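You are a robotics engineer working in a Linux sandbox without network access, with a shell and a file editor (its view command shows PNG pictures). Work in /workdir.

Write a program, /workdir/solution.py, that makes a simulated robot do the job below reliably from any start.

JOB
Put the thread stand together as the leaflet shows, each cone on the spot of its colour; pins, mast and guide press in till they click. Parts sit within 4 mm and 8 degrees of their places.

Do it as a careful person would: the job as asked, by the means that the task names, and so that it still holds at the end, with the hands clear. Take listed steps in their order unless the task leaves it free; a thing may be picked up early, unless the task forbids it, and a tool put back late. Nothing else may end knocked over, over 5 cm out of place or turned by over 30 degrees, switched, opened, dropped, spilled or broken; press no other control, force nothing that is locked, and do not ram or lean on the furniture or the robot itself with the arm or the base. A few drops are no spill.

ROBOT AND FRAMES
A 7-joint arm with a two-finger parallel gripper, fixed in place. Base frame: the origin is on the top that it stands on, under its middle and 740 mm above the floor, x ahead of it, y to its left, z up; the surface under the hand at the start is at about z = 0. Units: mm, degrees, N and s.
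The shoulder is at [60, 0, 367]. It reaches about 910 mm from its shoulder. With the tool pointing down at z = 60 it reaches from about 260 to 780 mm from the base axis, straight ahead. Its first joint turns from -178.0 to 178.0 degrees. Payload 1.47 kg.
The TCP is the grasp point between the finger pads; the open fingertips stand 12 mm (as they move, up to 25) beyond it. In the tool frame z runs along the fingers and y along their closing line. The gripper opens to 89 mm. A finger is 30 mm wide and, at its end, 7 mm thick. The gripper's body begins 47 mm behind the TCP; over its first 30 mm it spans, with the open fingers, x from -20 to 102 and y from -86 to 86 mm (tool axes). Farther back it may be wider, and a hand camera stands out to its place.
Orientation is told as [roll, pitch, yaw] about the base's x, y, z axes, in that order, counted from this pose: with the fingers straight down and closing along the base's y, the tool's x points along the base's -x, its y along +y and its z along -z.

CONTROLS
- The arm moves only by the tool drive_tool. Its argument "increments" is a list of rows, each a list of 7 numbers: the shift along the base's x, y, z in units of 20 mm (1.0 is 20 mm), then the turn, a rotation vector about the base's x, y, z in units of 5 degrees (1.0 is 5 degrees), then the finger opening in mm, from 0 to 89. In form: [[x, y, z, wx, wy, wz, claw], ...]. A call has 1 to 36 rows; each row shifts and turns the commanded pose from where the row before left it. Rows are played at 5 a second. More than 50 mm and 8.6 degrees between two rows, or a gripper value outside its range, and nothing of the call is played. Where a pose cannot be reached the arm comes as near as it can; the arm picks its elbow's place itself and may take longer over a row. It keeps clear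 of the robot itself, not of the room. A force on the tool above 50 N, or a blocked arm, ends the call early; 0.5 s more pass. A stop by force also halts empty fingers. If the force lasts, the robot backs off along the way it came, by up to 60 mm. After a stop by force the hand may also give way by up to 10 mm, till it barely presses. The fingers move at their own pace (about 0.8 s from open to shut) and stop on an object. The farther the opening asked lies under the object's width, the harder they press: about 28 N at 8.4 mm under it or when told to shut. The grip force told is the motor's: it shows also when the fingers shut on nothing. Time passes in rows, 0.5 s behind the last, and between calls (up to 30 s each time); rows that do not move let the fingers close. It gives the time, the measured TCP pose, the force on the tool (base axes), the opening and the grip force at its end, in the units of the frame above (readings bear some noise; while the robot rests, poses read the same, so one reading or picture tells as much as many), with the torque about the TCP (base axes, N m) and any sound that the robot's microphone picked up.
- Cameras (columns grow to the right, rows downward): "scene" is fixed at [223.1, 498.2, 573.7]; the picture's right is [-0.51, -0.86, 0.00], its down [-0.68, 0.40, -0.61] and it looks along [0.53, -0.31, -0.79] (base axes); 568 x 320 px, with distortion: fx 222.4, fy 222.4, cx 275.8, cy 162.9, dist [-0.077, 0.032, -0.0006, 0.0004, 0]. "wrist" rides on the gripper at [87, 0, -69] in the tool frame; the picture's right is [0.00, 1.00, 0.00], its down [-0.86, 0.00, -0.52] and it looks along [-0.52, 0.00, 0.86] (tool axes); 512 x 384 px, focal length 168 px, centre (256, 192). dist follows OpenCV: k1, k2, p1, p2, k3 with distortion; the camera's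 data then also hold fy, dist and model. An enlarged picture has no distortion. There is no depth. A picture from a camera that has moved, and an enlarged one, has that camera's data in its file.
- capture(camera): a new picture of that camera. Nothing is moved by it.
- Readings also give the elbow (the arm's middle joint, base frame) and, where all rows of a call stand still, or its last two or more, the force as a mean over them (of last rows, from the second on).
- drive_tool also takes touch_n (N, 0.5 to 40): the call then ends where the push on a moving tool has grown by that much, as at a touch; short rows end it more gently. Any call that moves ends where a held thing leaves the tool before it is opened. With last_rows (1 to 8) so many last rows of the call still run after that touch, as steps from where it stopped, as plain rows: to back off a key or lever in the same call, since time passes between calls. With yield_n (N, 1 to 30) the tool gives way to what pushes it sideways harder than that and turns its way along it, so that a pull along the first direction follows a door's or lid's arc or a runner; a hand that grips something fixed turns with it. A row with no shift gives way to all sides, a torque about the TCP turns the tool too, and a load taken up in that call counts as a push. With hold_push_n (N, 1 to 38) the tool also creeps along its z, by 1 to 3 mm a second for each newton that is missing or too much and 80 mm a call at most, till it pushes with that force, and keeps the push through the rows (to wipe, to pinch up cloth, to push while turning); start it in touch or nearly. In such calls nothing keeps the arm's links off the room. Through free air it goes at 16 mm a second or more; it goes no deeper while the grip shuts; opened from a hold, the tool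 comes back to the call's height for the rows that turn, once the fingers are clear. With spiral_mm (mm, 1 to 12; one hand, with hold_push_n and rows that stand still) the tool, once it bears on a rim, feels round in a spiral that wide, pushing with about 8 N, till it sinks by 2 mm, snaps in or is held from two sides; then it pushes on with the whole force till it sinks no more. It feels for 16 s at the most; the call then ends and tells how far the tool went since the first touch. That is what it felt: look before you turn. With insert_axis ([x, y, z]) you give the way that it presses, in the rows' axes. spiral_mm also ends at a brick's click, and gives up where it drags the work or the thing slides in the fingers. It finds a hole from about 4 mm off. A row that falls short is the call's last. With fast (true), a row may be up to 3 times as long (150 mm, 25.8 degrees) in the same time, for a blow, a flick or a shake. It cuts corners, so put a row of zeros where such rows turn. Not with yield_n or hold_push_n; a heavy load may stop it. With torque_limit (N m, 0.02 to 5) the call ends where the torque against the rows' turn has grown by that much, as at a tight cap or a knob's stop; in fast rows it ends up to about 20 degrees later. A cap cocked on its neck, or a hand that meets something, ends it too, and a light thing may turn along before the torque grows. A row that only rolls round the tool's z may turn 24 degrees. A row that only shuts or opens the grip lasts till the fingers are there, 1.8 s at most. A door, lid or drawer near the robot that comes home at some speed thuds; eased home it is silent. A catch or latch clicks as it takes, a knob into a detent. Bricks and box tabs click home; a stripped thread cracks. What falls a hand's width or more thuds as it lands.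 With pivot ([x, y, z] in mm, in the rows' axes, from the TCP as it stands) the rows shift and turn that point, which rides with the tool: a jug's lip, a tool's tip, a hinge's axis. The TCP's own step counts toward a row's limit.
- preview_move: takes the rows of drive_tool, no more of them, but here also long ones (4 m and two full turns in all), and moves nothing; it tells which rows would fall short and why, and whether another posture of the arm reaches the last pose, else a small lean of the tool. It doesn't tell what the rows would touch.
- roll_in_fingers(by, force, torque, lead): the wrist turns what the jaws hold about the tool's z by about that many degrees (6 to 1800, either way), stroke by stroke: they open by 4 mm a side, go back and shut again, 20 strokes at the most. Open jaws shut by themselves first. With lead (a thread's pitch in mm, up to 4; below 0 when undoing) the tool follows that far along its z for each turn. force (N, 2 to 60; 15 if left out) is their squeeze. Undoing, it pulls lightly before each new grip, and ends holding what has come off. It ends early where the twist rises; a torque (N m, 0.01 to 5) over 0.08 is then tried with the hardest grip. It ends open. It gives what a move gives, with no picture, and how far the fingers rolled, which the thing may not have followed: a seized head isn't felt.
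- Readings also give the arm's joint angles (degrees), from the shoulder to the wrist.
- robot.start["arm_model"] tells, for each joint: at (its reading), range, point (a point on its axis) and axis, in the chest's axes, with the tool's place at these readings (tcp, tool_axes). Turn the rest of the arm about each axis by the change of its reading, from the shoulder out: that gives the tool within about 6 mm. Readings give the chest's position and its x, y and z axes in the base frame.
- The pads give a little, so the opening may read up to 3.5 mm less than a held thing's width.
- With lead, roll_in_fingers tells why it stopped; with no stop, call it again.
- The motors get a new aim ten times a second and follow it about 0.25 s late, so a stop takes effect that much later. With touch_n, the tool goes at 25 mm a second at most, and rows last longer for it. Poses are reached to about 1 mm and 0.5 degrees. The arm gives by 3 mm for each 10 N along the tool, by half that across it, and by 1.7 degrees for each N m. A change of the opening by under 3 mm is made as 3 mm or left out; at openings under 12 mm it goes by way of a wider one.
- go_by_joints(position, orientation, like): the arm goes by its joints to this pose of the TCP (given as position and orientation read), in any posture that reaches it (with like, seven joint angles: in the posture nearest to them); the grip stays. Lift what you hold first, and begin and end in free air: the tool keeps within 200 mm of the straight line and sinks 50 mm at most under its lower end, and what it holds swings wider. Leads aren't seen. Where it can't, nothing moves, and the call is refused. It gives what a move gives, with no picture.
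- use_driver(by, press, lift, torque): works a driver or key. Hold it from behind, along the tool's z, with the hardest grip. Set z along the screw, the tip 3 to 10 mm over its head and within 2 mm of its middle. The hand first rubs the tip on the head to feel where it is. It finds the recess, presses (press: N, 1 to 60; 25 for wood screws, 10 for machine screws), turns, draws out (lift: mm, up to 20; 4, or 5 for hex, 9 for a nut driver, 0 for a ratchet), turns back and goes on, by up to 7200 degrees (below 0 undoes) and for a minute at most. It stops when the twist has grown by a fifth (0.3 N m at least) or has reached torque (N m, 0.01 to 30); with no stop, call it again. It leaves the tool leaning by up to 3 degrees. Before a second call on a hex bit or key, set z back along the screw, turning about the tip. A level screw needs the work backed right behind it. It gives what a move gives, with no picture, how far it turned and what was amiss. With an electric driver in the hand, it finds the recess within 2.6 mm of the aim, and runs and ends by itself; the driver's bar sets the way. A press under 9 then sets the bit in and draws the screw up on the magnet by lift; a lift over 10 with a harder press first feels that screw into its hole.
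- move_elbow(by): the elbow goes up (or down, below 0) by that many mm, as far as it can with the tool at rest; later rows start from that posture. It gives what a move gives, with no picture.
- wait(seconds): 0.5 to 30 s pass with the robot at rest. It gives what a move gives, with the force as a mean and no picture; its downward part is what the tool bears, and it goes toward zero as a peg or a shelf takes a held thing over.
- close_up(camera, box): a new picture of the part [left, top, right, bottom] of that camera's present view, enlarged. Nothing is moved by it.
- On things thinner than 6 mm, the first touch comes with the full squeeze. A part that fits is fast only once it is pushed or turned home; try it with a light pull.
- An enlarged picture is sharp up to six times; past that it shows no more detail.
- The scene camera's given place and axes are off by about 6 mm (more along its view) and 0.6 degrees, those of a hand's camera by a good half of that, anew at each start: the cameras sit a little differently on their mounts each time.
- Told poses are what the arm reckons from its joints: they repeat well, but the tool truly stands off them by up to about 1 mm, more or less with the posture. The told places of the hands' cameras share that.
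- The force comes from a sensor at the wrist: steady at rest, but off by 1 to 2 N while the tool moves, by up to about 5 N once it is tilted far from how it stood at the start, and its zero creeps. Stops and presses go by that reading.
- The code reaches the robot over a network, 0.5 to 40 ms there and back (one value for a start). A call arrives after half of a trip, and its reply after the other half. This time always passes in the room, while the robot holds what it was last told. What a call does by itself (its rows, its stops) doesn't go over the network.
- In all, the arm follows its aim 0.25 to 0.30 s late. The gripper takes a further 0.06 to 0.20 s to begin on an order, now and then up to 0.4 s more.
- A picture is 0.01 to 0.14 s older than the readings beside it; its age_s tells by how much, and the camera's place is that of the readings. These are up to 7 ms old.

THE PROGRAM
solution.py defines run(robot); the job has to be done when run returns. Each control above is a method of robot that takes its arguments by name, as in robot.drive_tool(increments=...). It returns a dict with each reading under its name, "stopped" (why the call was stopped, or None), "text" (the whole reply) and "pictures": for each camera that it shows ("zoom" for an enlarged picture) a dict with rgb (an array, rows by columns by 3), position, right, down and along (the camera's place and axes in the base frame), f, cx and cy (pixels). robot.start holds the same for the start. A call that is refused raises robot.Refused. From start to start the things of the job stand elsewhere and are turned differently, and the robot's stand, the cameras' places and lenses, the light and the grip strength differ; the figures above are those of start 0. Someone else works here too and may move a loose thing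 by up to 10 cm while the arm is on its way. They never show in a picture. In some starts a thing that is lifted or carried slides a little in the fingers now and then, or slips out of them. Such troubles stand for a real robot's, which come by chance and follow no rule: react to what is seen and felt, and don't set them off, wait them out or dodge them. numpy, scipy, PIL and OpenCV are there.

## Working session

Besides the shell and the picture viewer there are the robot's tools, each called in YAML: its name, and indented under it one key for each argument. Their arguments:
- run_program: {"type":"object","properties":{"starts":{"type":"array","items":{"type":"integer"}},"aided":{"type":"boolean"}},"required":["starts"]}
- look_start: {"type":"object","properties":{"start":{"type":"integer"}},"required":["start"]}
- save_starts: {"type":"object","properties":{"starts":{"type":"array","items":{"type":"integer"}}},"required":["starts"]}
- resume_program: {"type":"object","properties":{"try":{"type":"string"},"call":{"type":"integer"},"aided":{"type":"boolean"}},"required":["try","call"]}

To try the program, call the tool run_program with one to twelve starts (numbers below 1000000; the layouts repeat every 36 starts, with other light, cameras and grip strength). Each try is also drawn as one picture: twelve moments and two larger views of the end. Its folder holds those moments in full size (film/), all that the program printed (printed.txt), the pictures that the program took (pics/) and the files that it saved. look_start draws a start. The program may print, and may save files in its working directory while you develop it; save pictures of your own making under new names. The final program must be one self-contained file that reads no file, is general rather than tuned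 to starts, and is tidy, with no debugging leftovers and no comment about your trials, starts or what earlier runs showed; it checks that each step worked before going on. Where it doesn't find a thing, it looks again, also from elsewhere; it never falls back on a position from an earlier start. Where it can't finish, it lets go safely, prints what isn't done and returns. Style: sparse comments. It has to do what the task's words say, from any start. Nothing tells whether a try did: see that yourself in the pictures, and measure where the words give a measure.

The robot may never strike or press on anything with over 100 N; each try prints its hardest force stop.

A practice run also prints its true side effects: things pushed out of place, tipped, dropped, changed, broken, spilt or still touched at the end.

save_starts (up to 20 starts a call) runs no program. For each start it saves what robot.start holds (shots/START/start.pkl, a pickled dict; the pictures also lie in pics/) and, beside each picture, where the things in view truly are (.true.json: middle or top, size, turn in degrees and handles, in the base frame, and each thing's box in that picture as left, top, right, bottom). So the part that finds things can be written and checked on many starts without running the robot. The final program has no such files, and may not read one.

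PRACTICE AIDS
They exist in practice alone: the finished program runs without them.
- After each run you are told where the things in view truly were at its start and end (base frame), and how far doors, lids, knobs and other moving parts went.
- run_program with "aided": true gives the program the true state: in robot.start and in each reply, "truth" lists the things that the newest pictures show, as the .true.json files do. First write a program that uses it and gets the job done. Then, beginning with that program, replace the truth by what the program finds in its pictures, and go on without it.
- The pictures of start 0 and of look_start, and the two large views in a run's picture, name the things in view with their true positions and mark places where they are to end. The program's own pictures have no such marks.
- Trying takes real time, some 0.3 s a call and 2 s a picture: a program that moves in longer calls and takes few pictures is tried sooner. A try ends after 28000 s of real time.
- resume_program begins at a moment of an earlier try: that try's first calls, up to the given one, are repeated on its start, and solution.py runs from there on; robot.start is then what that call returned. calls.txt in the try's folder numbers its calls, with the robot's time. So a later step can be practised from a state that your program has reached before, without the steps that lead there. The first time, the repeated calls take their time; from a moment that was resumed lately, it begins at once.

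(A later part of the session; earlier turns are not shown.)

```bash
cd /workdir; cat dev/src/1_geom.py dev/src/2_arm.py
```

```text
"""Assembles the thread stand: pins, mast, cone holders, cones, guide."""
from contextlib import suppress
from functools import lru_cache, partial
from itertools import product

import cv2
import numpy as np
from scipy import ndimage
from scipy.spatial import ConvexHull
from scipy.spatial.transform import Rotation


class Unfinished(Exception):
    """The job cannot be done."""


class Setback(Exception):
    """A step did not work; it may be tried again."""


class NoWay(Setback):
    """A move cannot be made; nothing has moved."""


class Lost(Setback):
    """A thing is not where it was thought to be."""


# ---------------------------------------------------------------- frames

DOWN = np.diag([1.0, -1.0, -1.0, 1.0])


def shift(x=0.0, y=0.0, z=0.0):
    T = np.eye(4)
    T[:3, 3] = x, y, z
    return T


def turn(axis, degrees):
    i, j = {"x": (1, 2), "y": (2, 0), "z": (0, 1)}[axis]
    c, s = np.cos(np.radians(degrees)), np.sin(np.radians(degrees))
    T = np.eye(4)
    T[i, i], T[i, j], T[j, i], T[j, j] = c, -s, s, c
    return T


def nudge(v):
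    """The pose of three shifts (mm) and a rotation vector (degrees)."""
    T = shift(*v[:3])
    T[:3, :3] = cv2.Rodrigues(np.radians(np.asarray(v[3:6], float)))[0]
    return T


def aimed(yaw, lean=0.0, roll=0.0):
    """Fingers down, camera side towards yaw, fingers leaning towards that side."""
    return turn("z", yaw) @ turn("x", roll) @ turn("y", -lean) @ DOWN


def apply(T, points):
    return np.asarray(points) @ np.swapaxes(T[..., :3, :3], -1, -2) + (
        T[..., None, :3, 3] if T.ndim > 2 else T[:3, 3])


def inverse(T):
    return np.linalg.inv(T)


def wrap(degrees):
    return (degrees + 180.0) % 360.0 - 180.0


def bearing(v):
    return np.degrees(np.arctan2(v[..., 1], v[..., 0]))


def step_between(A, B):
    """Shift and rotation vector, in base axes, that take pose A to pose B."""
    spin = Rotation.from_matrix(B[:3, :3] @ A[:3, :3].T).as_rotvec(degrees=True)
    return B[:3, 3] - A[:3, 3], spin


def apart(A, B):
    return np.linalg.norm(A[:3, 3] - B[:3, 3])


def line(A, B, mm=10.0, degrees=4.0):
    move, spin = step_between(A, B)
    n = int(max(1, np.ceil(np.linalg.norm(move) / mm), np.ceil(np.linalg.norm(spin) / degrees)))
    share = np.linspace(0, 1, n + 1)[:, None]
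    path = np.tile(np.eye(4), (n + 1, 1, 1))
    path[:, :3, :3] = Rotation.from_rotvec(share * spin, degrees=True).as_matrix() @ A[:3, :3]
    path[:, :3, 3] = A[:3, 3] + share * move
    return path


# ---------------------------------------------------------------- shapes

class Piece:
    """A convex piece; its tone tells how it stands out in a picture."""

    def __init__(self, corners, tone=None, solid=True):
        hull = ConvexHull(np.asarray(corners, float))
        self.corners = hull.points[hull.vertices]
        self.planes = np.unique(hull.equations.round(3), axis=0)
        self.faces = hull.points[hull.simplices]
        self.tone, self.solid = tone, solid


def ring(radius, z, x=0.0, n=36):
    a = np.linspace(0, 2 * np.pi, n, endpoint=False)
    return np.c_[x + radius * np.cos(a), radius * np.sin(a), np.full(n, z)]


def lathe(profile, x=0.0, n=36):
    return np.vstack([ring(r, z, x, n) for r, z in profile])


def box(xs, ys, zs):
    return np.array([(x, y, z) for x in xs for y in ys for z in zs], float)


def slab(half_x, half_y, *zs):
    return box((-half_x, half_x), (-half_y, half_y), zs)


def rounded(xs, half_y, radius, z):
    middles = box((xs[0] + radius, xs[1] - radius), (radius - half_y, half_y - radius), (0,))
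    return np.vstack([ring(radius, z, n=12) + m for m in middles])


def mark(radius, z, tone, x=0.0):
    return Piece(lathe([(radius, z), (radius, z + 0.05)], x, 48), tone, solid=False)


def skin(pieces, spacing):
    """Points spread over the surfaces of the pieces."""
    points = [p.corners for p in pieces if p.solid]
    for a, b, c in np.concatenate([p.faces for p in pieces if p.solid]):
        n = int(max(np.linalg.norm(b - a), np.linalg.norm(c - a), np.linalg.norm(c - b)) * 2 / spacing) + 1
        i, j = np.nonzero(np.add.outer(np.arange(n + 1), np.arange(n + 1)) <= n)
        points.append(a + np.outer(i, b - a) / n + np.outer(j, c - a) / n)
    points = np.vstack(points)
    return points[np.unique(np.floor(points / spacing), axis=0, return_index=True)[1]]


BASE_TOP = 21.2
BOARD_TOP = 22.0
SPOT_X = {"red": 64.0, "blue": -64.0}
PEG = 12.5
HEIGHT = {"pin": 95.0, "mast": 203.0, "holder": 45.0, "red": 100.0, "blue": 100.0, "guide": 22.0}


def cone_shape(colour):
    return [Piece(lathe([(24, 0), (24, 5)], n=24), "any"),
            Piece(lathe([(24, 5), (27.6, 7.6), (19.7, 90), (11.7, 92.8)]), colour),
            Piece(lathe([(11.7, 92.8), (10.7, 100)]), "any"),
            mark(7.8, 100, "hole")]


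def mast_shape():
    pieces = [Piece(np.vstack([slab(4.5, 6.5, 0), slab(6, 8, 1.5, 13)]), "mirror"),
              Piece(slab(8.2, 10.2, 13, 19.5), "dark"),
              Piece(np.vstack([slab(6, 8, 19.5, 201.9), slab(4.9, 6.9, 203)])),
              Piece(slab(4.9, 6.9, 203, 203.05), "pale", solid=False)]
    for side in (-1, 1):
        pieces += [Piece(box((6 * side, 6.05 * side), (-8, 8), (19.5, 201.9)), "mirror", solid=False),
                   Piece(box((-6, 6), (8 * side, 8.05 * side), (19.5, 201.9)), "mirror", solid=False)]
    return pieces


def guide_shape():
    pieces = [Piece(slab(10.95, 12.9, 0.1, 21.3), "dark")]
    for side in (-1, 1):
        rod = lathe([(1.65, 11 * side), (1.65, 56 * side)], n=8)
        pieces += [Piece(apply(shift(z=17.4) @ turn("y", 90), rod), "any"),
                   Piece(lathe([(7.4, 15.9), (8.55, 17.4), (7.4, 18.9)], 64.1 * side, 8), "any")]
    return pieces


def base_shape():
    def oval(*zs):
        return np.vstack([ring(52, z, x, 48) for z in zs for x in SPOT_X.values()])
    pieces = [Piece(oval(0, BASE_TOP - 0.8)), Piece(oval(BASE_TOP - 0.8, BASE_TOP - 0.7), "pale", solid=False)]
    for colour, x in SPOT_X.items():
        pieces += [mark(35.9, BASE_TOP, colour, x), mark(8.1, BASE_TOP - 0.05, "pale", x)]
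    return pieces


LEAFLET_FACE = np.array([(x, y, z) for x in (-210, 210) for y, z in ((0, 4.6), (146.5, 256))], float)

SHAPES = {
    "base": base_shape(),
    "pin": [Piece(lathe([(3.5, 0), (4.9, 1.5), (4.9, 13)], n=24), "mirror"),
            Piece(lathe([(7.5, 13), (7.5, 14.8)], n=24)),
            mark(7.3, 15, "any"), mark(7.3, 12.8, "any"), mark(3.4, -0.1, "any"),
            Piece(lathe([(5, 15), (5, 93), (3.1, 95)], n=24), "mirror"),
            mark(3.1, 95, "pale")],
    "mast": mast_shape(),
    "holder": [Piece(lathe([(29, 0), (29, 4)]), "dark"),
               Piece(lathe([(19.1, 4), (14, 43)]), "dark"),
               Piece(lathe([(14, 43), (11.5, 45)])),
               mark(5.4, 45, "hole")],
    "red": cone_shape("red"),
    "blue": cone_shape("blue"),
    "guide": guide_shape(),
    "board": [Piece(slab(85, 40, 0, BOARD_TOP), "mirror")],
    "leaflet": [Piece(np.vstack([LEAFLET_FACE, LEAFLET_FACE + (0, 2, 0)]), "pale"),
                Piece(box((-210, 210), (0, 193), (0, 4))), Piece(box((-210, 210), (148, 193), (240, 265)))],
    "wall": [Piece(box((-1500, 1500), (190, 400), (0, 1500)))],
    "stand": [Piece(box((-140, 142), (-132, 215), (72, 101))),
              Piece(lathe([(128, 0), (128, 72)], n=16)),
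              Piece(lathe([(64, 101), (52, 260), (62, 420)], 60, 16)),
              Piece(lathe([(30, 101), (30, 1200)], n=12) + (-95, 160, 0))],
}


def fingertip(opening):
    """How far the fingertips stand beyond the TCP."""
    return np.sqrt(58.0 ** 2 - (opening / 2 - 7.5) ** 2) - 33.0


@lru_cache(None)
def hand_shape(opening):
    pieces = [Piece(np.vstack([rounded((-21, 30), 44, 8, -46), rounded((-23, 31), 51, 10, -56),
                               rounded((-28, 34), 51, 14, -95), rounded((-37, 37), 45, 24, -150)])),
              Piece(box((-55, -25), (-16, 16), (-118, -81))),
              Piece(lathe([(38, -150), (38, -190)], n=16)),
              Piece(box((-10, 10), (-53, 53), (-179, -157))),
              Piece(np.vstack([box((33,), (-5, 5), (-130, -114)), box((84,), (-5, 5), (-98, -84))])),
              Piece(apply(shift(93, 0, -81) @ turn("y", -31), slab(13, 13, -13, 12)))]
    gap, tip = opening / 2, fingertip(opening)
    knuckle = np.interp(opening, (0, 10, 45, 89), (53, 57, 72, 87))
    back = np.interp(opening, (0, 10, 45, 89), (-42, -44, -52, -70))
    for side in (-1, 1):
        parts = [box((-16, 16), (gap, gap + 7), (tip - 40, tip)),
                 box((-9, 9), (gap + 7, gap + 13), (tip - 42, tip - 10)),
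                 np.vstack([box((-15, 15), (gap + 5, gap + 19), (tip - 52, tip - 40)),
                            box((-15, 15), (13, 27), (-62,))]),
                 np.vstack([box((-11, 11), (gap + 17,), (tip - 42,)), box((-7, 7), (knuckle,), (back - 4, back + 5)),
                            box((-7, 7), (40,), (back - 22,))])]
        pieces += [Piece(p * (1, side, 1)) for p in parts]
    return pieces


@lru_cache(None)
def hand_skin(opening):
    return skin(hand_shape(opening), 8.0)


@lru_cache(None)
def hand_corners(opening):
    points = hand_skin(opening)
    return points[ConvexHull(points).vertices]


@lru_cache(None)
def part_skin(kind):
    return skin(SHAPES[kind], 7.0)


class Thing:
    """Its pose is None while it is lost. A part that sits in a carrier has its seat there."""

    def __init__(self, kind, pose=None, riders=()):
        self.kind, self.pose, self.was = kind, pose, None
        self.carrier = self.seat = None
        self.fast, self.hints, self.missed_at = False, [], []
        self.pieces = SHAPES[kind] + [Piece(apply(rider.seat, piece.corners), piece.tone, piece.solid)
                                      for rider in riders for piece in rider.pieces]

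    @property
    def middle(self):
        return apply(self.pose, (0, 0, HEIGHT.get(self.kind, 2 * BASE_TOP) / 2))

    @property
    def upright(self):
        return self.pose[2, 2] > 0.94


def resting(kind, pose, level=0.0):
    """The pose, moved up or down till the thing touches the level."""
    return shift(z=level - apply(pose, part_skin(kind))[:, 2].min()) @ pose


def halo(thing):
    """The room that a loose thing may take up if it has been moved unseen."""
    around = Thing(thing.kind, shift(*thing.middle[:2]))
    around.pieces = [Piece(lathe([(125, 0), (125, 2 * thing.middle[2])], n=12))]
    return around


def clearance(points, things, radius=0.0, far=None):
    """For each row of points, the least room to the things and the table; with far, to the things alone."""
    flat = points.reshape(-1, 3).astype(np.float32)
    room = np.minimum(60 + radius, flat[:, 2] + 12) if far is None else np.full(len(flat), far, np.float32)
    reach = (far or 40) + radius
    x, y, z = np.ascontiguousarray(flat.T)
    for thing in things:
        for piece in thing.pieces:
            if not piece.solid:
                continue
            corners = apply(thing.pose, piece.corners)
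            low, high = corners.min(0) - reach, corners.max(0) + reach
            near = np.flatnonzero((z < high[2]) & (x > low[0]) & (x < high[0]) & (y > low[1]) & (y < high[1]))
            planes = (piece.planes @ inverse(thing.pose)).astype(np.float32)
            for part in np.array_split(near, len(near) // 20000 + 1):
                room[part] = np.minimum(room[part], (planes[:, :3] @ flat[part].T + planes[:, 3:]).max(0))
    return room.reshape(points.shape[:-1]).min(-1) - radius


# ---------------------------------------------------------------- arm

class Arm:
    """The arm's joints, for postures with the elbow up."""

    def __init__(self, start):
        model, chest = start["arm_model"], np.array(start["chest position"], float)
        self.at = np.array(model["at"], float)
        self.range = np.array(model["range"], float)
        self.points = np.array(model["point"], float) + chest
        self.axes = np.array(model["axis"], float)
        self.axes /= np.linalg.norm(self.axes, axis=1)[:, None]
        self.tool = shift(*(np.array(model["tcp"]) + chest))
        self.tool[:3, :3] = Rotation.from_matrix(np.transpose(model["tool_axes"])).as_matrix()
        self.hub = self.points[0] * (1, 1, 0)

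    def chain(self, joints):
        R, t = np.tile(np.eye(3), (len(joints), 1, 1)), np.zeros((len(joints), 3))
        points, axes = [], []
        for point, axis, angle in zip(self.points, self.axes, np.radians(joints - self.at).T):
            points.append(R @ point + t)
            axes.append(R @ axis)
            K = np.cross(np.eye(3), axis)
            R = R @ (np.eye(3) + np.sin(angle)[:, None, None] * K + (1 - np.cos(angle))[:, None, None] * (K @ K))
            t = points[-1] - R @ point
        return np.stack(points, 1), np.stack(axes, 1), R @ self.tool[:3, :3], R @ self.tool[:3, 3] + t

    def solve(self, poses):
        """Joint angles for the poses, and how many degrees they keep from trouble."""
        joints = np.tile([0.0, 0, 0, 115, 0, 65, 0], (len(poses), 1))
        joints[:, 0] = bearing(poses[:, :3, 3] - 150 * poses[:, :3, 2] - self.hub)
        joints[:, 6] = wrap(joints[:, 0] - bearing(poses[:, :3, 1]) - 90)
        free = [0, 1, 3, 4, 5, 6]
        for damping in np.geomspace(2000, 5, 22):
            points, axes, R, tcp = self.chain(joints)
            error = np.c_[poses[:, :3, 3] - tcp, 150 * np.cross(R, poses[:, :3, :3], axis=1).sum(2)]
            J = np.concatenate([np.cross(axes, tcp[:, None] - points), 300 * axes], 2)[:, free]
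            step = np.linalg.solve(J @ J.swapaxes(1, 2) + damping * np.eye(6), J @ error[..., None])[..., 0]
            joints[:, free] += np.degrees(step * np.minimum(1, 0.35 / (abs(step).max(1) + 1e-9))[:, None])
        joints[:, 6] = wrap(joints[:, 6])
        spare = np.minimum(joints - self.range[:, 0], self.range[:, 1] - joints).min(1)
        spare = np.minimum.reduce([spare, joints[:, 3] - 3, joints[:, 5] - 5, 120 - abs(joints[:, 4])])
        return joints, np.where(np.linalg.norm(error, axis=1) < 1.0, spare, -99.0)

    def links(self, poses, joints):
        """Middles of balls of 50 mm radius that fill the wrist and the forearm."""
        points = self.chain(joints)[0]
        elbow, wrist = points[:, 3], points[:, 4]
        flange = poses[:, :3, 3] - 245 * poses[:, :3, 2]
        return np.stack([flange, (flange + wrist) / 2] +
                        [wrist + s * (elbow - wrist) for s in (0, 0.15, 0.3, 0.45, 0.6)], 1)

    def polar(self, pose):
        """Bearing, radius, height, yaw against the bearing, lean and roll of a tool pose."""
        p = pose[:3, 3] - self.hub
        yaw, roll, lean = Rotation.from_matrix((pose @ DOWN)[:3, :3]).as_euler("ZXY", degrees=True)
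        return np.array([bearing(p), np.hypot(p[0], p[1]), p[2], wrap(yaw - bearing(p)), -lean, roll])

    def pose(self, polar):
        around, radius, height, yaw, lean, roll = polar
        return shift(*self.hub) @ turn("z", around) @ shift(radius, 0, height) @ aimed(yaw, lean, roll)

    def sweep(self, a, b):
        """Tool poses from one set of polar values to another."""
        change = abs(b - a)
        length = np.linalg.norm([np.radians(change[0]) * max(a[1], b[1]), change[1], change[2]])
        n = int(max(1, length / 12, (abs(b[0] + b[3] - a[0] - a[3]) + change[4] + change[5]) / 3.5)) + 1
        return np.array([self.pose(a + (b - a) * s) for s in np.linspace(0, 1, n + 1)])


class Hand:
    """Sends moves to the robot and keeps its newest readings."""

    def __init__(self, robot):
        self.robot, self.reply = robot, robot.start
        self.opening = 89.0
        self.held = self.hold = self.grasp = None
        self.clicked = False

    @property
    def pose(self):
        T = shift(*self.reply["position"])
        T[:3, :3] = Rotation.from_euler("xyz", self.reply["orientation"], degrees=True).as_matrix()
        return T @ turn("y", 180)

    @property
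    def force(self):
        return np.array(self.reply["ft_force"], float)

    @property
    def width(self):
        return float(self.reply["width"])

    def take(self, reply):
        self.reply = reply
        heard = [row for row in reply["text"].splitlines() if row.startswith("heard")]
        self.clicked |= any("snap" in row or "click" in row for row in heard)
        if self.held is not None:
            self.held.pose = self.pose @ self.hold
            if self.width < 2 or "left the tool" in (reply["stopped"] or ""):
                part, self.held = self.held, None
                raise Lost(part)
        return reply

    def rows(self, path, mm, degrees):
        rows, last = [], self.pose
        for i, pose in enumerate(path):
            if i + 1 < len(path):
                move, spin = step_between(last, path[i + 1])
                if np.linalg.norm(move) <= mm and np.linalg.norm(spin) <= degrees:
                    continue
            move, spin = step_between(last, pose)
            n = int(max(np.linalg.norm(move) / (mm + 5), np.linalg.norm(spin) / (degrees + 0.4))) + 1
            rows += [[*(move / 20 / n), *(spin / 5 / n), self.opening]] * n
            last = pose
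        return rows

    def drive(self, rows, **options):
        """Plays the rows; False if a touch or a force ended them."""
        for i in range(0, len(rows), 36):
            reply = self.take(self.robot.drive_tool(increments=rows[i:i + 36], **options))
            if reply["stopped"]:
                return False
        return True

    def follow(self, path):
        if max(np.linalg.norm(step_between(self.pose, pose)) for pose in path) < 1.5:
            return
        if not self.drive(self.rows(path, 36, 8)) or apart(self.pose, path[-1]) > 8:
            raise Setback("the arm did not get through")

    def feel(self, goal, touch=4.0, mm=4.0):
        """Goes straight to the goal; False if it touched something first."""
        return self.drive(self.rows(line(self.pose, goal, mm / 2, 1), mm, 3), touch_n=touch)

    def step(self, move, spin=(0, 0, 0), **options):
        n = int(max(np.linalg.norm(move) / 15, np.linalg.norm(spin) / 5)) + 1
        return self.drive([[*np.divide(move, 20 * n), *np.divide(spin, 5 * n), self.opening]] * n, **options)

    def settle(self, goal, point=(0, 0, 0)):
        """Takes out what is left between the goal and the pose, as it shows at a point of the tool."""
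        for _ in range(3):
            move, spin = step_between(self.pose, goal)
            miss = apply(goal, point) - apply(self.pose, point)
            if np.linalg.norm(spin) > 0.6:
                self.step(move, spin)
            elif np.linalg.norm(miss[:2]) > 0.45 or abs(miss[2]) > 1:
                self.step(miss)

    def grip(self, opening):
        if abs(opening - self.opening) > 0.5:
            self.opening = float(opening)
            self.drive([[0.0] * 6 + [self.opening]] * 2)

    def rest(self):
        self.take(self.robot.wait(seconds=0.5))

    def possible(self, path):
        for size in (1, 1.5, 2.5, 4):
            rows = self.rows(path, 60 * size, 15 * size)
            if len(rows) <= 36:
                break
        try:
            return "would fall short" not in self.robot.preview_move(increments=rows)["text"]
        except self.robot.Refused:
            return True

    def change_posture(self, pose, joints):
        angles = Rotation.from_matrix((pose @ turn("y", 180))[:3, :3]).as_euler("xyz", degrees=True)
        try:
            self.take(self.robot.go_by_joints(position=pose[:3, 3].tolist(), orientation=angles.tolist(),
                                              like=joints.tolist()))
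        except self.robot.Refused:
            return False
        return not self.reply["stopped"]
```

```bash
cd /workdir; cat dev/src/3_plan.py
```

```text
# ---------------------------------------------------------------- planning

RODS = ("pin", "mast")
TAPERED = ("holder", "red", "blue")
ROUND = ("pin", *TAPERED)
# Per part: the height on its axis that is gripped from above, and how far beyond the TCP that lies.
TOP_GRIP = {"pin": (66, 6), "mast": (174, 6), "holder": (23, 17), "red": (68, 14), "blue": (68, 14), "guide": (12, 16)}
# From the side: heights, best first, and how far the fingertips' leading corner passes the axis.
SIDE_GRIP = {"pin": ((60, 75, 45, 85, 32), (4.2,)), "mast": ((105, 130, 80, 155, 180, 55), (8, 5.2)),
             "holder": ((27, 34), (15, 10)), "red": ((52, 70, 35), (18, 12)), "blue": ((52, 70, 35), (18, 12))}
# Openings to come with and to let go with, and the widths that tell of a good grip.
OPEN = {"pin": 30, "mast": 36, "holder": 60, "red": 72, "blue": 72, "guide": 52}
LOOSE = {"pin": 24, "mast": 30, "holder": 46, "red": 58, "blue": 58, "guide": 42}
WIDTH = {"pin": (6, 16), "mast": (8, 22), "holder": (22, 40), "red": (33, 56), "blue": (33, 56), "guide": (18, 29)}
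# How far a part is lowered onto its seat.
STROKE = {"pin": PEG, "mast": PEG, "holder": 83.0, "red": 78.0, "blue": 78.0, "guide": 16.5}
# Tilts at which a part may be let go on the table, with their costs.
LAYINGS = {"pin": {92: 0}, "mast": {90: 0}, "holder": {0: 0, 20: 2, 35: 5, 111: 25},
           "red": {0: 0, 8: 3, 95.5: 25}, "blue": {0: 0, 8: 3, 95.5: 25}, "guide": {0: 0, 15: 3, 90: 25, 105: 28}}
STANDOFF = 65.0
LIFT = 20.0


def tilted(kind, degrees):
    """The part on the table at the origin, tilted the way that it falls over."""
    pose = turn("x" if kind == "guide" else "y", degrees) @ shift(z=-HEIGHT[kind] / 2)
    return resting(kind, pose)


def opening_for(part):
    """A lying rod is come at with the fingers nearly shut."""
    return OPEN[part.kind] - (10 if part.kind in RODS and not part.upright else 0)


class Grasp:
    """The tool's pose in the part's frame as it holds and as it comes, and where along its z it touches."""

    def __init__(self, height, spin, lean, reach, cost, roll=0, firm=True):
        self.hold = shift(z=height) @ aimed(spin, lean) @ shift(z=-reach)
        self.come = self.hold @ shift(z=reach - abs(roll) / 4) @ turn("x", roll) @ shift(z=-reach)
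        self.height, self.spin, self.lean, self.reach, self.cost, self.firm = height, spin, lean, reach, cost, firm


@lru_cache(None)
def grasps(kind):
    """Ways to hold a part; the firm ones are good enough for putting it on its seat."""
    found = []
    spins = range(0, 360, 10 if kind in ROUND else 90 if kind == "mast" else 180)
    height, reach = TOP_GRIP[kind]
    for lean, spin, roll in product(range(-40, 41, 10), spins, (0, -7, 7, -13, 13) if kind == "guide" else (0,)):
        lift = max(0, 16 * abs(np.sin(np.radians(lean))) - 2) if kind in ("guide", "holder") else 0
        cost = (abs(lean) + 2 * abs(roll)) * (0.15 if kind in TAPERED else 0.3)
        found.append(Grasp(height + lift, spin, lean, reach, cost, roll))
    if kind == "guide":
        return found + [Grasp(17.4, spin, lean, fingertip(22) + 3.5, 8 + abs(abs(lean) - 90) / 40, firm=False)
                        for spin in (90, 270) for lean in range(-180, 180, 10) if abs(lean) > 40]
    heights, depths = SIDE_GRIP[kind]
    for (i, height), (j, depth), lean, spin in product(enumerate(heights), enumerate(depths), range(-130, 131, 10), spins):
        if abs(lean) > 40:
            cos, sin = abs(np.cos(np.radians(lean))), abs(np.sin(np.radians(lean)))
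            reach = fingertip(WIDTH[kind][1]) - (depth - 15 * cos) / sin
            found.append(Grasp(height, spin, lean, reach, 8 + 0.8 * i + j + 8 * cos * (kind in RODS), firm=kind in RODS))
    return found


class Planner:
    def __init__(self, arm, things):
        self.arm, self.things = arm, things
        self.table = None

    def others(self, *skipped):
        return [t for t in self.things if t.pose is not None and t not in skipped]

    def room(self, poses, opening, things, joints=None):
        room = np.concatenate([clearance(apply(some, hand_skin(int(opening))), things)
                               for some in np.array_split(poses, len(poses) // 150 + 1)])
        if joints is not None:
            room = np.minimum(room, clearance(self.arm.links(poses, joints), things, 50.0) + 5)
        return room

    def price(self, poses, opening, things, *offsets):
        """How ill each tool pose suits, with the poses on its way in; inf where it won't do."""
        cost = np.where((poses[:, 2, 2] < 0.1) & (abs(poses[:, 2, 1]) < 0.4), 0, np.inf)
        for stage in (poses, *offsets):
            good = np.flatnonzero(np.isfinite(cost))
            cost[good[apply(stage[good], hand_corners(int(opening)))[..., 2].min(1) < 0.6]] = np.inf
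            good = np.flatnonzero(np.isfinite(cost))
            if not len(good):
                break
            joints, spare = self.arm.solve(stage[good])
            room = np.zeros(len(good))
            if (spare >= 3).any():
                room[spare >= 3] = self.room(stage[good][spare >= 3], opening, things, joints[spare >= 3])
            strain = 0.5 * np.maximum(0, 12.5 - room) + 0.02 * np.maximum(0, 40 - room) + \
                0.15 * np.maximum(0, 18 - spare) + abs(joints[:, 6]) / 400
            cost[good] = np.where(room > 3, np.maximum(cost[good], strain), np.inf)
        return cost

    def passable(self, path, opening, things, margin, load=None):
        joints, spare = self.arm.solve(path)
        if spare.min() < 1 or abs(np.diff(joints, axis=0)).max() > 35:
            return False
        if load is not None and clearance(load, things).min() < margin:
            return False
        return self.room(path, opening, things, joints).min() >= margin

    def route(self, start, goal, opening, part=None, hold=None):
        """Three legs from start to goal: up, across as low as is safe, and down; None if there is no way."""
        arm, things = self.arm, self.others(part)
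        wide = things + [halo(t) for t in things if t.kind in HEIGHT and t.carrier is None]
        carried = None if part is None else apply(hold, part_skin(part.kind))

        def passable(path, margin, among=things, sag=0.0):
            load = None if part is None else apply(path, carried) - (0, 0, sag)
            return self.passable(path, opening, among, margin, load)

        def way_up(end, height, margin):
            for inward, share in [(0, 0), (25, 0), (60, 0), (40, 1), (110, 0), (90, 1), (170, 0), (170, 1)]:
                out = np.sign(450 - end[1]) * inward * np.eye(6)[1]
                top = end + out
                top[2] = height
                leg = np.concatenate([arm.sweep(end, end + share * out), arm.sweep(end + share * out, top)])
                if passable(leg, margin):
                    return top, leg

        a, b = arm.polar(start), arm.polar(goal)
        ends = self.room(np.array([start, goal]), opening, things)
        if part is not None:
            ends = np.minimum(ends, clearance(apply(np.array([start, goal]), carried), things))
        if apart(start, goal) < 70 and passable(arm.sweep(a, b), min(10, ends.min() - 2)):
            return start[None], arm.sweep(a, b), goal[None]
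        for height in np.arange(max(a[2], b[2]), 520, 30):
            up, down = (way_up(end, height, min(room - 1.5, 4)) for end, room in zip((a, b), ends))
            if up is None or down is None:
                continue
            via = (up[0] + down[0]) / 2
            for radius, lean in product((via[1], np.clip(via[1], 340, 520), 420), {via[4], np.clip(via[4], -20, 20)}):
                via[1], via[4] = radius, lean
                across = np.concatenate([arm.sweep(up[0], via), arm.sweep(via, down[0])])
                if passable(across, 18, wide, 20):
                    return up[1], across, down[1][::-1]
        return None

    def seatings(self, part, hold, seat):
        """Tool poses that put the part, held like this, on its seat: poses, costs, and how far above them to come."""
        stroke = STROKE[part.kind]
        poses = np.array([seat @ turn("z", spin) @ hold for spin in np.arange(0, 360, 7.5 if part.kind in ROUND else 180)])
        below = [t for t in self.others(part) if t.carrier is not None and part.kind != "holder"
                 and np.linalg.norm(t.pose[:2, 3] - seat[:2, 3]) < 10]
        stages = [shift(z=up) @ poses for up in (stroke / 2, stroke + 20)] + [poses @ shift(z=-30)]
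        return poses, self.price(poses, LOOSE[part.kind], self.others(part, *below), *stages), stroke + 40

    def free_spots(self, part):
        """A few roomy places on the table."""
        spots = box(np.arange(-100, 800, 30), np.arange(-700, 700, 30), (20,))
        inside = (np.c_[spots[:, :2], np.ones(len(spots))] @ self.table.T).max(1) < -HEIGHT[part.kind] / 3
        spots = spots[inside]
        merit = clearance(spots[:, None], self.others(part), 0, 150) - abs(np.linalg.norm(spots - self.arm.hub, axis=1) - 460) / 4
        chosen = []
        while len(chosen) < 4:
            chosen.append(shift(*spots[merit.argmax(), :2]))
            merit[np.linalg.norm(spots - spots[merit.argmax()], axis=1) < 70] -= 1000
        return chosen

    def layings(self, part, hold, spots):
        """As seatings, for setting the part down on the table."""
        if part.kind != "guide":
            hold = turn("z", -90 - bearing(hold[:3, 1])) @ hold
        places = [(spot @ turn("z", yaw) @ tilted(part.kind, side * tilt), cost + i / 2)
                  for tilt, cost in LAYINGS[part.kind].items() for side in ((1, -1) if tilt else (1,))
                  for i, spot in enumerate(spots) for yaw in range(0, 360, 30)]
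        poses, costs = map(np.array, zip(*places))
        room = clearance(apply(poses, part_skin(part.kind)), self.others(part))
        poses = shift(z=1) @ poses @ hold
        costs = costs + self.price(poses, LOOSE[part.kind], self.others(part), poses @ shift(z=-STANDOFF))
        return poses, np.where(room > 10, costs, np.inf), 50

    def transfers(self, part, placings, firm):
        """Ways to take the part and put it somewhere, best first: the grasp and the tool's pose above that place."""
        ways = [way for way in grasps(part.kind) if way.firm or not firm]
        picks = part.pose @ np.array([way.come for way in ways])
        costs = self.price(picks, opening_for(part), self.others(part), picks @ shift(z=-STANDOFF / 2),
                           picks @ shift(z=-STANDOFF), shift(z=LIFT) @ picks)
        costs += np.array([way.cost for way in ways]) + (0 if part.upright else 15) * abs(picks[:, 2, 1])
        options, known = [], {}
        for i in np.argsort(costs)[:np.isfinite(costs).sum()]:
            if len(options) >= 12 and costs[i] > sorted(o[0] for o in options)[11]:
                break
            way = ways[i]
            key = (way.height, way.lean, way.reach, part.kind in ROUND or way.spin)
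            if key not in known:
                known[key] = placings(way.hold)
            puts, prices, above = known[key]
            for j in np.argsort(prices)[:min(3, np.isfinite(prices).sum())]:
                travel = abs(self.arm.polar(picks[i])[3] - self.arm.polar(puts[j])[3])
                options.append((costs[i] + prices[j] + travel / 400, way, shift(z=above) @ puts[j]))
        return [option[1:] for option in sorted(options, key=lambda option: option[0])]
```

```bash
cd /workdir; cat dev/src/4_eye.py dev/src/5_find.py
```

```text
# ---------------------------------------------------------------- pictures

CAMERA = shift(87, 0, -69) @ turn("y", -31.15) @ turn("z", 90)
LENS = 1.005
FULL_CONTRAST = {"red": 0.3, "blue": 0.4, "dark": 0.35, "hole": 0.3, "pale": 0.35, "any": 0.3, "mirror": 0.2}
WEIGHT = {"mirror": 0.35}


def tone_of(rgb, tone):
    """How much the colours look like the tone, on a logarithmic scale."""
    r, g, b = np.moveaxis(np.log(rgb + 8), -1, 0)
    if tone == "red":
        return r - g
    if tone == "blue":
        return b - r
    if tone == "dark":
        return 0.5 * np.minimum(b - r, 0.1) - (r + g + b) / 3
    if tone == "hole":
        return -(r + g + b) / 3
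    least = np.minimum(np.minimum(r, g), b)
    return least - 0.7 * (np.maximum(np.maximum(r, g), b) - least)


def lookup(image, pixels):
    flat = (pixels.reshape(-1, pixels.shape[-2], 2) - 0.5).astype(np.float32)
    values = cv2.remap(image, flat, None, cv2.INTER_LINEAR, borderMode=cv2.BORDER_REPLICATE)
    return values.reshape(pixels.shape[:-1] + image.shape[2:])


def blocks(piece, pose, eye, rays, margin, reach=1.0):
    """Which of the rays from the eye meet the piece, grown by the margin, within their reach."""
    planes = piece.planes @ inverse(pose)
    slope = rays @ planes[:, :3].T
    slope[abs(slope) < 1e-9] = 1e-9
    at = -(planes[:, :3] @ eye + planes[:, 3] - margin) / slope
    enter = np.where(slope < 0, at, 0).max(1)
    return enter < np.where(slope > 0, at, np.inf).min(1).clip(max=reach)


class View:
    """A picture of the wrist camera, and the hand as it was in it."""

    def __init__(self, picture, tool, opening, mount):
        self.told = shift(*picture["position"])
        axes = np.c_[picture["right"], picture["down"], picture["along"]]
        self.told[:3, :3] = Rotation.from_matrix(axes).as_matrix()
        self.f, self.centre = LENS * picture["f"], np.array([picture["cx"], picture["cy"]], float)
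        self.image = cv2.GaussianBlur(np.asarray(picture["rgb"], np.uint16) * 256, (0, 0), 0.7)
        self.size = np.array(self.image.shape[1::-1])
        self.tool, self.opening, self.mount = tool, int(opening), mount
        self.mask = self.before = None

    @property
    def camera(self):
        return self.told @ self.mount

    def colours(self, pixels=None):
        return (self.image if pixels is None else lookup(self.image, pixels)).astype(np.float32) / 256

    def project(self, points, camera=None):
        p = apply(inverse(self.camera if camera is None else camera), points)
        return self.centre + self.f * p[..., :2] / np.maximum(p[..., 2:], 1.0)

    def scale(self, point):
        """Pixels per millimetre at the point."""
        return self.f / max(apply(inverse(self.camera), point)[2], 20.0)

    def within(self, pixels, border=3):
        return ((pixels > border) & (pixels < self.size - border)).all(-1)

    def paint(self, image, corners, value):
        corners = corners[apply(inverse(self.camera), corners)[:, 2] > 10]
        if len(corners) > 2:
            pixels = np.clip(self.project(corners) - 0.5, -30000, 30000).round().astype(np.int32)
            cv2.fillConvexPoly(image, cv2.convexHull(pixels), value)

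    def novelty(self):
        """How much each pixel differs from the earlier picture from this place."""
        grid = np.dstack(np.meshgrid(*map(np.arange, self.size))) + 0.5
        rays = np.dstack([(grid - self.centre) / self.f, np.ones(grid.shape[:2])]) @ self.camera[:3, :3].T
        ground = self.camera[:3, 3] + rays * self.camera[2, 3] / np.maximum(-rays[..., 2:], 0.05)
        old, new = np.log(self.before.colours(self.before.project(ground)) + 8), np.log(self.colours() + 8)
        old += np.median(new - old, axis=(0, 1))
        near = np.ones((3, 3), np.uint8)
        change = np.maximum(new - cv2.dilate(old, near), cv2.erode(old, near) - new).max(2)
        return np.clip(5 * change - 0.3, 0, 1)

    def hand_mask(self):
        if self.mask is None:
            mask = np.zeros(self.size[::-1], np.uint8)
            pieces = hand_shape(self.opening)
            for piece in pieces[:1] + pieces[6:]:
                self.paint(mask, apply(self.tool, piece.corners), 1)
            grow = self.f * (0.05 if np.allclose(self.mount, np.eye(4)) else 0.017)
            self.mask = (cv2.distanceTransform(1 - mask, cv2.DIST_L2, 3) < grow).astype(np.uint8)
        return self.mask

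    def outline(self, thing, pose, others=()):
        """Visible points on the outlines of the thing's pieces: tone, points, outward normals, half width."""
        eye, found = self.camera[:3, 3], []
        for piece in thing.pieces:
            if piece.tone is None:
                continue
            pixels = self.project(apply(pose, piece.corners))
            hull = cv2.convexHull(pixels.astype(np.float32), returnPoints=False)[:, 0]
            sides = pixels[np.roll(hull, -1)] - pixels[hull]
            lengths = np.linalg.norm(sides, axis=1) + 1e-9
            ends = np.cumsum(lengths)
            n = int(np.clip(ends[-1] / 3, 12, 90))
            along = (np.arange(n) + 0.5) * ends[-1] / n
            k = np.searchsorted(ends, along)
            share = (1 - (ends[k] - along) / lengths[k])[:, None]
            points = piece.corners[hull[k]] * (1 - share) + piece.corners[np.roll(hull, -1)[k]] * share
            normals = sides[k, ::-1] * (1, -1) / lengths[k, None]
            world = apply(pose, points)
            at = self.project(world)
            keep = self.within(at) & (lookup(self.hand_mask(), at) == 0)
            if not keep.any():
                continue
            beside = np.c_[(at + 1.5 * normals - self.centre) / self.f, np.ones(n)] @ self.camera[:3, :3].T
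            for other in thing.pieces:
                if other is not piece and other.solid:
                    keep &= ~blocks(other, pose, eye, world - eye, -0.25)
                    if other.tone in (piece.tone, None) and piece.solid:
                        keep &= ~blocks(other, pose, eye, beside, 0.0, np.inf)
            for other in others:
                for block in other.pieces:
                    if block.solid:
                        keep &= ~blocks(block, other.pose, eye, world - eye, 1.5 if other.kind in HEIGHT else -2.0)
            if keep.any():
                half = cv2.contourArea(pixels[hull].astype(np.float32)) / ends[-1]
                lying = piece.tone in ("mirror", "pale") and pose[2, 2] < 0.7
                found.append(("any" if lying else piece.tone, points[keep], normals[keep], half))
        return found

    def shows(self, thing, others):
        """Whether enough of the thing would be in sight to tell if it is there."""
        points = [apply(thing.pose, outline[1]) for outline in self.outline(thing, thing.pose, others)]
        return sum(map(len, points)) >= 35 and self.scale(thing.middle) > 0.33 and self.within(self.project(thing.middle))

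    def contrast(self, tone, inside, outside):
        a, b = self.colours(inside), self.colours(outside)
        if tone in ("mirror", "any"):
            change = np.linalg.norm(np.log((a + 8) / (b + 8)), axis=-1) / 1.7 - 0.03
        else:
            change = tone_of(a, tone) - tone_of(b, tone)
        return np.clip(change / FULL_CONTRAST[tone], 0, 1)

    def edges(self, tone, pixels, normals, reach):
        """How far along each normal the nearest fitting edge lies, and how clear it is."""
        steps = np.arange(-np.ceil(reach), np.ceil(reach) + 0.1, 0.5)
        at = pixels[:, None] + steps[:, None] * normals[:, None]
        n = normals[:, None]
        slope = np.linalg.norm(self.colours(at + 0.7 * n) - self.colours(at - 0.7 * n), axis=-1)
        clear = self.contrast(tone, at - 1.8 * n, at + 1.8 * n)
        peak = (slope[:, 1:-1] >= slope[:, :-2]) & (slope[:, 1:-1] >= slope[:, 2:])
        merit = (np.sqrt(slope) * clear * np.exp(-(steps / reach) ** 2))[:, 1:-1] * peak
        rows, k = np.arange(len(pixels)), merit.argmax(1) + 1
        a, b, c = slope[rows, k - 1], slope[rows, k], slope[rows, k + 1]
        return steps[k] + 0.25 * np.clip((c - a) / np.maximum(2 * b - a - c, 1e-6), -1, 1), clear[rows, k] * peak[rows, k - 1]


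def pose_slopes(pose_of, values):
    """The pose at the values, and at a small step in each of them."""
    return np.array([pose_of(values)] + [pose_of(values + step) for step in 0.01 * np.eye(len(values))])


def match(thing, views, spread, frame=None, others=(), whole=False):
    """Fits the thing's outlines to the views. Returns its pose and the share of the outline that was seen.

    spread tells how far it may be off: three shifts and three turns in the frame.
    With whole, a few clear edges don't make up for outlines that are missing.
    """
    frame = shift(*thing.middle) if frame is None else frame
    free = np.flatnonzero(spread)
    start = inverse(frame) @ thing.pose

    def pose_of(values):
        change = np.zeros(6)
        change[free] = values * np.asarray(spread)[free]
        return frame @ nudge(change) @ start

    values = np.zeros(len(free))
    random = np.random.default_rng(0)
    for width, count in ((1.0, 1500), (0.3, 600), (0.1, 300)):
        tries = np.vstack([np.zeros(len(free)), random.normal(size=(count, len(free))) * width])
        poses = pose_slopes(pose_of, values)
        scores, total = np.zeros(len(tries)), 1e-9
        for view in views:
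            probe = max(1.5, 0.3 * width * max(spread[:3]) * view.scale(thing.middle))
            for tone, points, normals, half in view.outline(thing, poses[0], others):
                points, normals = points[::2], normals[::2]
                at = view.project(apply(poses, points))
                moved = at[0] + np.tensordot(tries, (at[1:] - at[0]) * 100, 1)
                weight = WEIGHT.get(tone, 1)
                scores += weight * view.contrast(tone, moved - min(probe, half) * normals, moved + probe * normals).sum(1)
                total += weight * len(points)
        values = values + tries[np.argmax(scores / total - 0.01 * ((values + tries) ** 2).sum(1))]
    for reach in (1.6, 1.0, 0.6, 0.6):
        poses = pose_slopes(pose_of, values)
        terms = [term for view in views for term in edge_terms(view, thing, poses, [view.camera] * len(poses), reach, others)]
        if not terms:
            return thing.pose, 0.0
        slopes, misses, weights, tones = map(np.concatenate, zip(*terms))
        change, misses = robust_step(slopes, misses, weights, values)
        values = values + change
    hits = weights * (abs(misses) < 1.5)
    sure = tones != "mirror"
    seen = hits[sure].sum() / max(sure.sum(), 20)
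    if whole:
        shares = [hits[tones == tone].mean() / WEIGHT.get(tone, 1) for tone in set(tones) - {"any", "hole"}]
        seen = min(seen, np.mean(shares or 1))
    return pose_of(values), seen


def edge_terms(view, thing, poses, cameras, reach, others=()):
    """For each outline: slopes and misses (in units of the expected error), weights and tones."""
    scale = view.scale(apply(poses[0], (0, 0, HEIGHT.get(thing.kind, 0) / 2)))
    error = 0.45 + 0.12 * scale
    for tone, points, normals, _ in view.outline(thing, poses[0], others):
        at = np.array([view.project(apply(pose, points), camera) for pose, camera in zip(poses, cameras)])
        misses, clear = view.edges(tone, at[0], normals, 1.5 + reach * (1 + scale))
        slopes = ((at[1:] - at[0]) * normals).sum(-1).T * 100
        weights = np.clip(2 * clear - 0.3, 0, 1) * WEIGHT.get(tone, 1)
        yield slopes / error, misses / error, weights, np.full(len(points), tone)


def robust_step(slopes, misses, weights, values):
    """Least squares that shrugs off stray edges and keeps the values near zero."""
    change = np.zeros(len(values))
    for soft in (6, 4, 2.5, 1.5, 1.2, 1.2):
        w = 0.1 * weights / (1 + ((misses - slopes @ change) / soft) ** 2) ** 2
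        change = np.linalg.solve(slopes.T @ (slopes * w[:, None]) + np.eye(len(values)), slopes.T @ (w * misses) - values)
    return change, misses - slopes @ change


def calibrate(base, views, mount):
    """Finds how the camera sits on the hand, from views of the base from several sides."""
    spread = np.array([3, 3, 5, 0.4, 0.4, 0.4, 10, 10, 0.15, 0, 0, 5])
    start, values = base.pose, np.zeros(12)

    def base_of(v):
        return start @ nudge(v[6:] * spread[6:])

    def mount_of(v):
        return nudge(v[:6] * spread[:6])

    for reach in (8, 5, 3, 1.5, 1.0, 0.6):
        mount[:] = mount_of(values)
        poses, mounts = pose_slopes(base_of, values), pose_slopes(mount_of, values)
        terms = [term for view in views for term in edge_terms(view, base, poses, view.told @ mounts, reach)]
        slopes, misses, weights, _ = map(np.concatenate, zip(*terms))
        change, misses = robust_step(slopes / max(1, reach / 2), misses / max(1, reach / 2), weights, values)
        values = values + change
    mount[:], base.pose = mount_of(values), base_of(values)
    return (weights * (abs(misses) < 1.5)).mean()


# ---------------------------------------------------------------- finding

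CELL = 3.0


def axis_points(*heights):
    return box((0,), (0,), heights)


def leaflet_points(xs, ups):
    return np.array([(x, 0.51 * up, max(up, 0)) for x in xs for up in ups])


# Per kind: a tone, how wide its patches are at most (0: any width; -1: it is absent), and points in them.
SIGNS = {
    "leaflet": [("pale", 0, leaflet_points(range(-200, 201, 50), (9,))),
                ("pale", -1, leaflet_points(range(-200, 201, 50), (-24,))),
                ("pale", 0, leaflet_points((-200, 200), (24, 48))),
                ("pale", -1, leaflet_points((-222, 222), (24, 48)))],
    "base": [*[(colour, 90, ring(22, BASE_TOP, x, 6)) for colour, x in SPOT_X.items()],
             ("pale", 130, box((0,), (-40, -22, 22, 40), (BASE_TOP,)))],
    "board": [("pale", 22, box((-60,), (0,), (24, 104, 104))), ("pale", 22, box((0,), (0,), (24, 104, 104))),
              ("pale", 45, box((60,), (0,), (212,)))],
    "holder": [("dark", 75, axis_points(12, 24, 36)), ("dark", 75, ring(22, 2, n=8))],
    "guide": [("dark", 45, box((-5, 5), (-6, 6), (12,))),
              ("pale", 14, box((-57, -44, -31, -20, 20, 31, 44, 57), (0,), (17.4,)))],
    "pin": [("new", 22, axis_points(*range(4, 95, 11)))],
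    "mast": [("new", 36, axis_points(*range(26, 203, 19))), ("dark", 24, axis_points(16))],
    **{colour: [(colour, 75, axis_points(12, 30, 48, 66, 84)), (colour, 75, ring(16, 12, n=4))] for colour in SPOT_X},
}
# The tilts at which a part may have come to rest: on the table, and on the base or the board.
TILTS = {"pin": ((92, 78, 60, 40, 20, 0), (92, 45, 20, 0)),
         "mast": ((90, 83, 97, 70, 110, 50, 130, 30, 150, 12, 168), (90, 0, 20)),
         "holder": ((0, 111, 180, 25), (0, 111)), "guide": ((0, 90, 180), (0, 90)),
         **{colour: ((0, 95.5, 80, 110, 22), (0, 95.5)) for colour in SPOT_X}}


def rests(kind, fallen):
    if not fallen or kind not in TILTS:
        return [np.eye(4)]
    return [shift(z=level) @ tilted(kind, tilt) for level, tilts in zip((0, BASE_TOP), TILTS[kind]) for tilt in tilts]


class Chart:
    """What the views show at each place of a level field, at any height."""

    def __init__(self, views, known, middle=(330, 0), reach=(660, 860)):
        self.views, self.known = views, known
        self.corner = np.subtract(middle[:2], reach)
        self.size = tuple(int(2 * r / CELL) for r in reach)
        self.pictures, self.layers = {}, {}

    def standing_out(self, view, tone, width):
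        """How clearly, from 0 to 1, each pixel belongs to a patch of the tone."""
        if tone == "new":
            pale = self.standing_out(view, "pale", width)
            return pale if view.before is None else (pale + view.novelty()) / 2
        level = tone_of(view.colours(), tone)
        if width <= 0:
            usual = np.median(tone_of(np.array([other.image[::16, ::16] / 256 for other in self.views]), tone))
            level = np.clip(2 * (level - usual) - 0.7, 0, 1)
            return level if width == 0 else 1 - level
        size = int(width * view.f / view.camera[2, 3]) | 1
        smooth = cv2.GaussianBlur(level, (0, 0), max(0.5, size / 40))
        ground = cv2.morphologyEx(smooth, cv2.MORPH_OPEN, np.ones((size, size), np.uint8), borderType=cv2.BORDER_REFLECT)
        return np.clip((smooth - ground) / FULL_CONTRAST[tone] / 2 - 0.15, 0, 1)

    def picture(self, view, tone, width, raised):
        """The patches and the free pixels: those that neither the hand nor a known thing fills."""
        key = (view, tone, width, raised)
        if key not in self.pictures:
            free = 1 - view.hand_mask()
            for thing in self.known:
                for piece in thing.pieces:
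                    if not raised or thing.kind not in ("base", "board") or piece.tone == tone:
                        view.paint(free, apply(thing.pose, piece.corners), 0)
            free = cv2.erode(free, np.ones((5, 5), np.uint8))
            self.pictures[key] = (255 * np.dstack([self.standing_out(view, tone, width) * free, free])).astype(np.uint8)
        return self.pictures[key]

    def layer(self, tone, width, height):
        if (tone, width, height) not in self.layers:
            sums = np.zeros((*self.size[::-1], 2), np.float32)
            plane = np.array([[CELL, 0, self.corner[0]], [0, CELL, self.corner[1]], [0, 0, height], [0, 0, 1]])
            for view in self.views:
                lens = np.array([[view.f, 0, view.centre[0] - 0.5], [0, view.f, view.centre[1] - 0.5], [0, 0, 1]])
                sums += cv2.warpPerspective(self.picture(view, tone, width, height > BASE_TOP),
                                            lens @ inverse(view.camera)[:3] @ plane, self.size,
                                            flags=cv2.INTER_LINEAR | cv2.WARP_INVERSE_MAP)
            self.layers[tone, width, height] = sums[..., 0] / (sums[..., 1] + 180)
        return self.layers[tone, width, height]

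    def scores(self, signs, pose):
        """How well the signs show, for the pose shifted to each place."""
        total = 0
        for tone, width, points in signs:
            some = 0
            for x, y, z in apply(pose, points):
                some = some + np.roll(self.layer(tone, width, 4 * round(z / 4)), (-round(y / CELL), -round(x / CELL)), (0, 1))
            total = total + np.sqrt(some / len(points))
        return (total / len(signs)) ** 2

    def peaks(self, signs, rest, count):
        """The best few poses, with their scores, for a thing that rests like this."""
        points = apply(rest, np.vstack([sign[2] for sign in signs]))
        rest = shift(*-points[:, :2].mean(0)) @ rest
        span = np.ptp(points[:, :2], axis=0).max()
        yaws = np.linspace(0, 360, int(span / 2) + 1, endpoint=False)
        best, best_yaw = np.zeros((2, *self.size[::-1]), np.float32)
        for yaw in yaws:
            scores = self.scores(signs, turn("z", yaw) @ rest)
            best_yaw[scores > best] = yaw
            best = np.maximum(best, scores)
        best = cv2.GaussianBlur(best, (0, 0), 1.0)
        found = []
        for _ in range(count):
            j, i = np.unravel_index(best.argmax(), best.shape)
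            found.append((best[j, i], shift(*self.corner + CELL * np.array([i, j])) @ turn("z", best_yaw[j, i]) @ rest))
            cv2.circle(best, (int(i), int(j)), int(max(40, span / 3) / CELL), 0, -1)
        return found


def views_of(thing, views, count=6):
    """The views that show the thing largest."""
    showing = [view for view in views if view.within(view.project(thing.middle), -10)]
    return sorted(showing, key=lambda view: -view.scale(thing.middle))[:count]


def twins(kind, pose):
    """The pose, and the one that looks much like it."""
    if kind == "pin":
        return [pose, pose @ shift(z=HEIGHT[kind]) @ turn("y", 180)]
    return [pose, pose @ turn("z", 90)] if kind == "mast" else [pose]


def candidates(thing, chart, ways, riders=(), hints=(), guesses=()):
    """Poses that the thing may have, each with the share of its outline that shows, best first.

    Hints are seats that it may be standing in; guesses are poses from other views.
    """
    kind = thing.kind
    peaks = sorted((peak for way in ways for peak in chart.peaks(SIGNS[kind], way, 4)), key=lambda peak: -peak[0])
    starts, middles = [(peaks[0][0], pose) for pose in guesses], []
    for score, pose in peaks:
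        middle = Thing(kind, pose).middle
        crowd = sum(np.linalg.norm(middle - other) < 45 for other in middles)
        if score > max(0.15, 0.5 * peaks[0][0]) and crowd < 3 and len(middles) < 9:
            starts.append((score, pose))
            middles.append(middle)
    starts = [(0.6, pose, True) for pose in hints] + [(score, twin, False) for score, pose in starts for twin in twins(kind, pose)]
    found = []
    for score, pose, hinted in starts:
        guess, spin = Thing(kind, pose, riders), 0 if kind in ROUND else 3
        if hinted:
            frame, spread = pose, (1.5, 1.5, 4, 5, 5, spin)
        elif pose[2, 2] > 0.999 and kind not in RODS:
            frame, spread = shift(*guess.middle), (8, 8, 0, 0, 0, spin)
        else:
            frame, spread = pose @ shift(z=HEIGHT[kind] / 2), (3, 3, 6, 4, 4, spin)
        pose, seen = match(guess, views_of(guess, chart.views), spread, frame, chart.known, whole=kind in RODS)
        doubt = sum(apart(pose, place) < 15 for place in thing.missed_at)
        found.append((seen * score ** 0.5 - 0.2 * doubt, seen, pose))
    return [one[1:] for one in sorted(found, key=lambda one: -one[0])]
```

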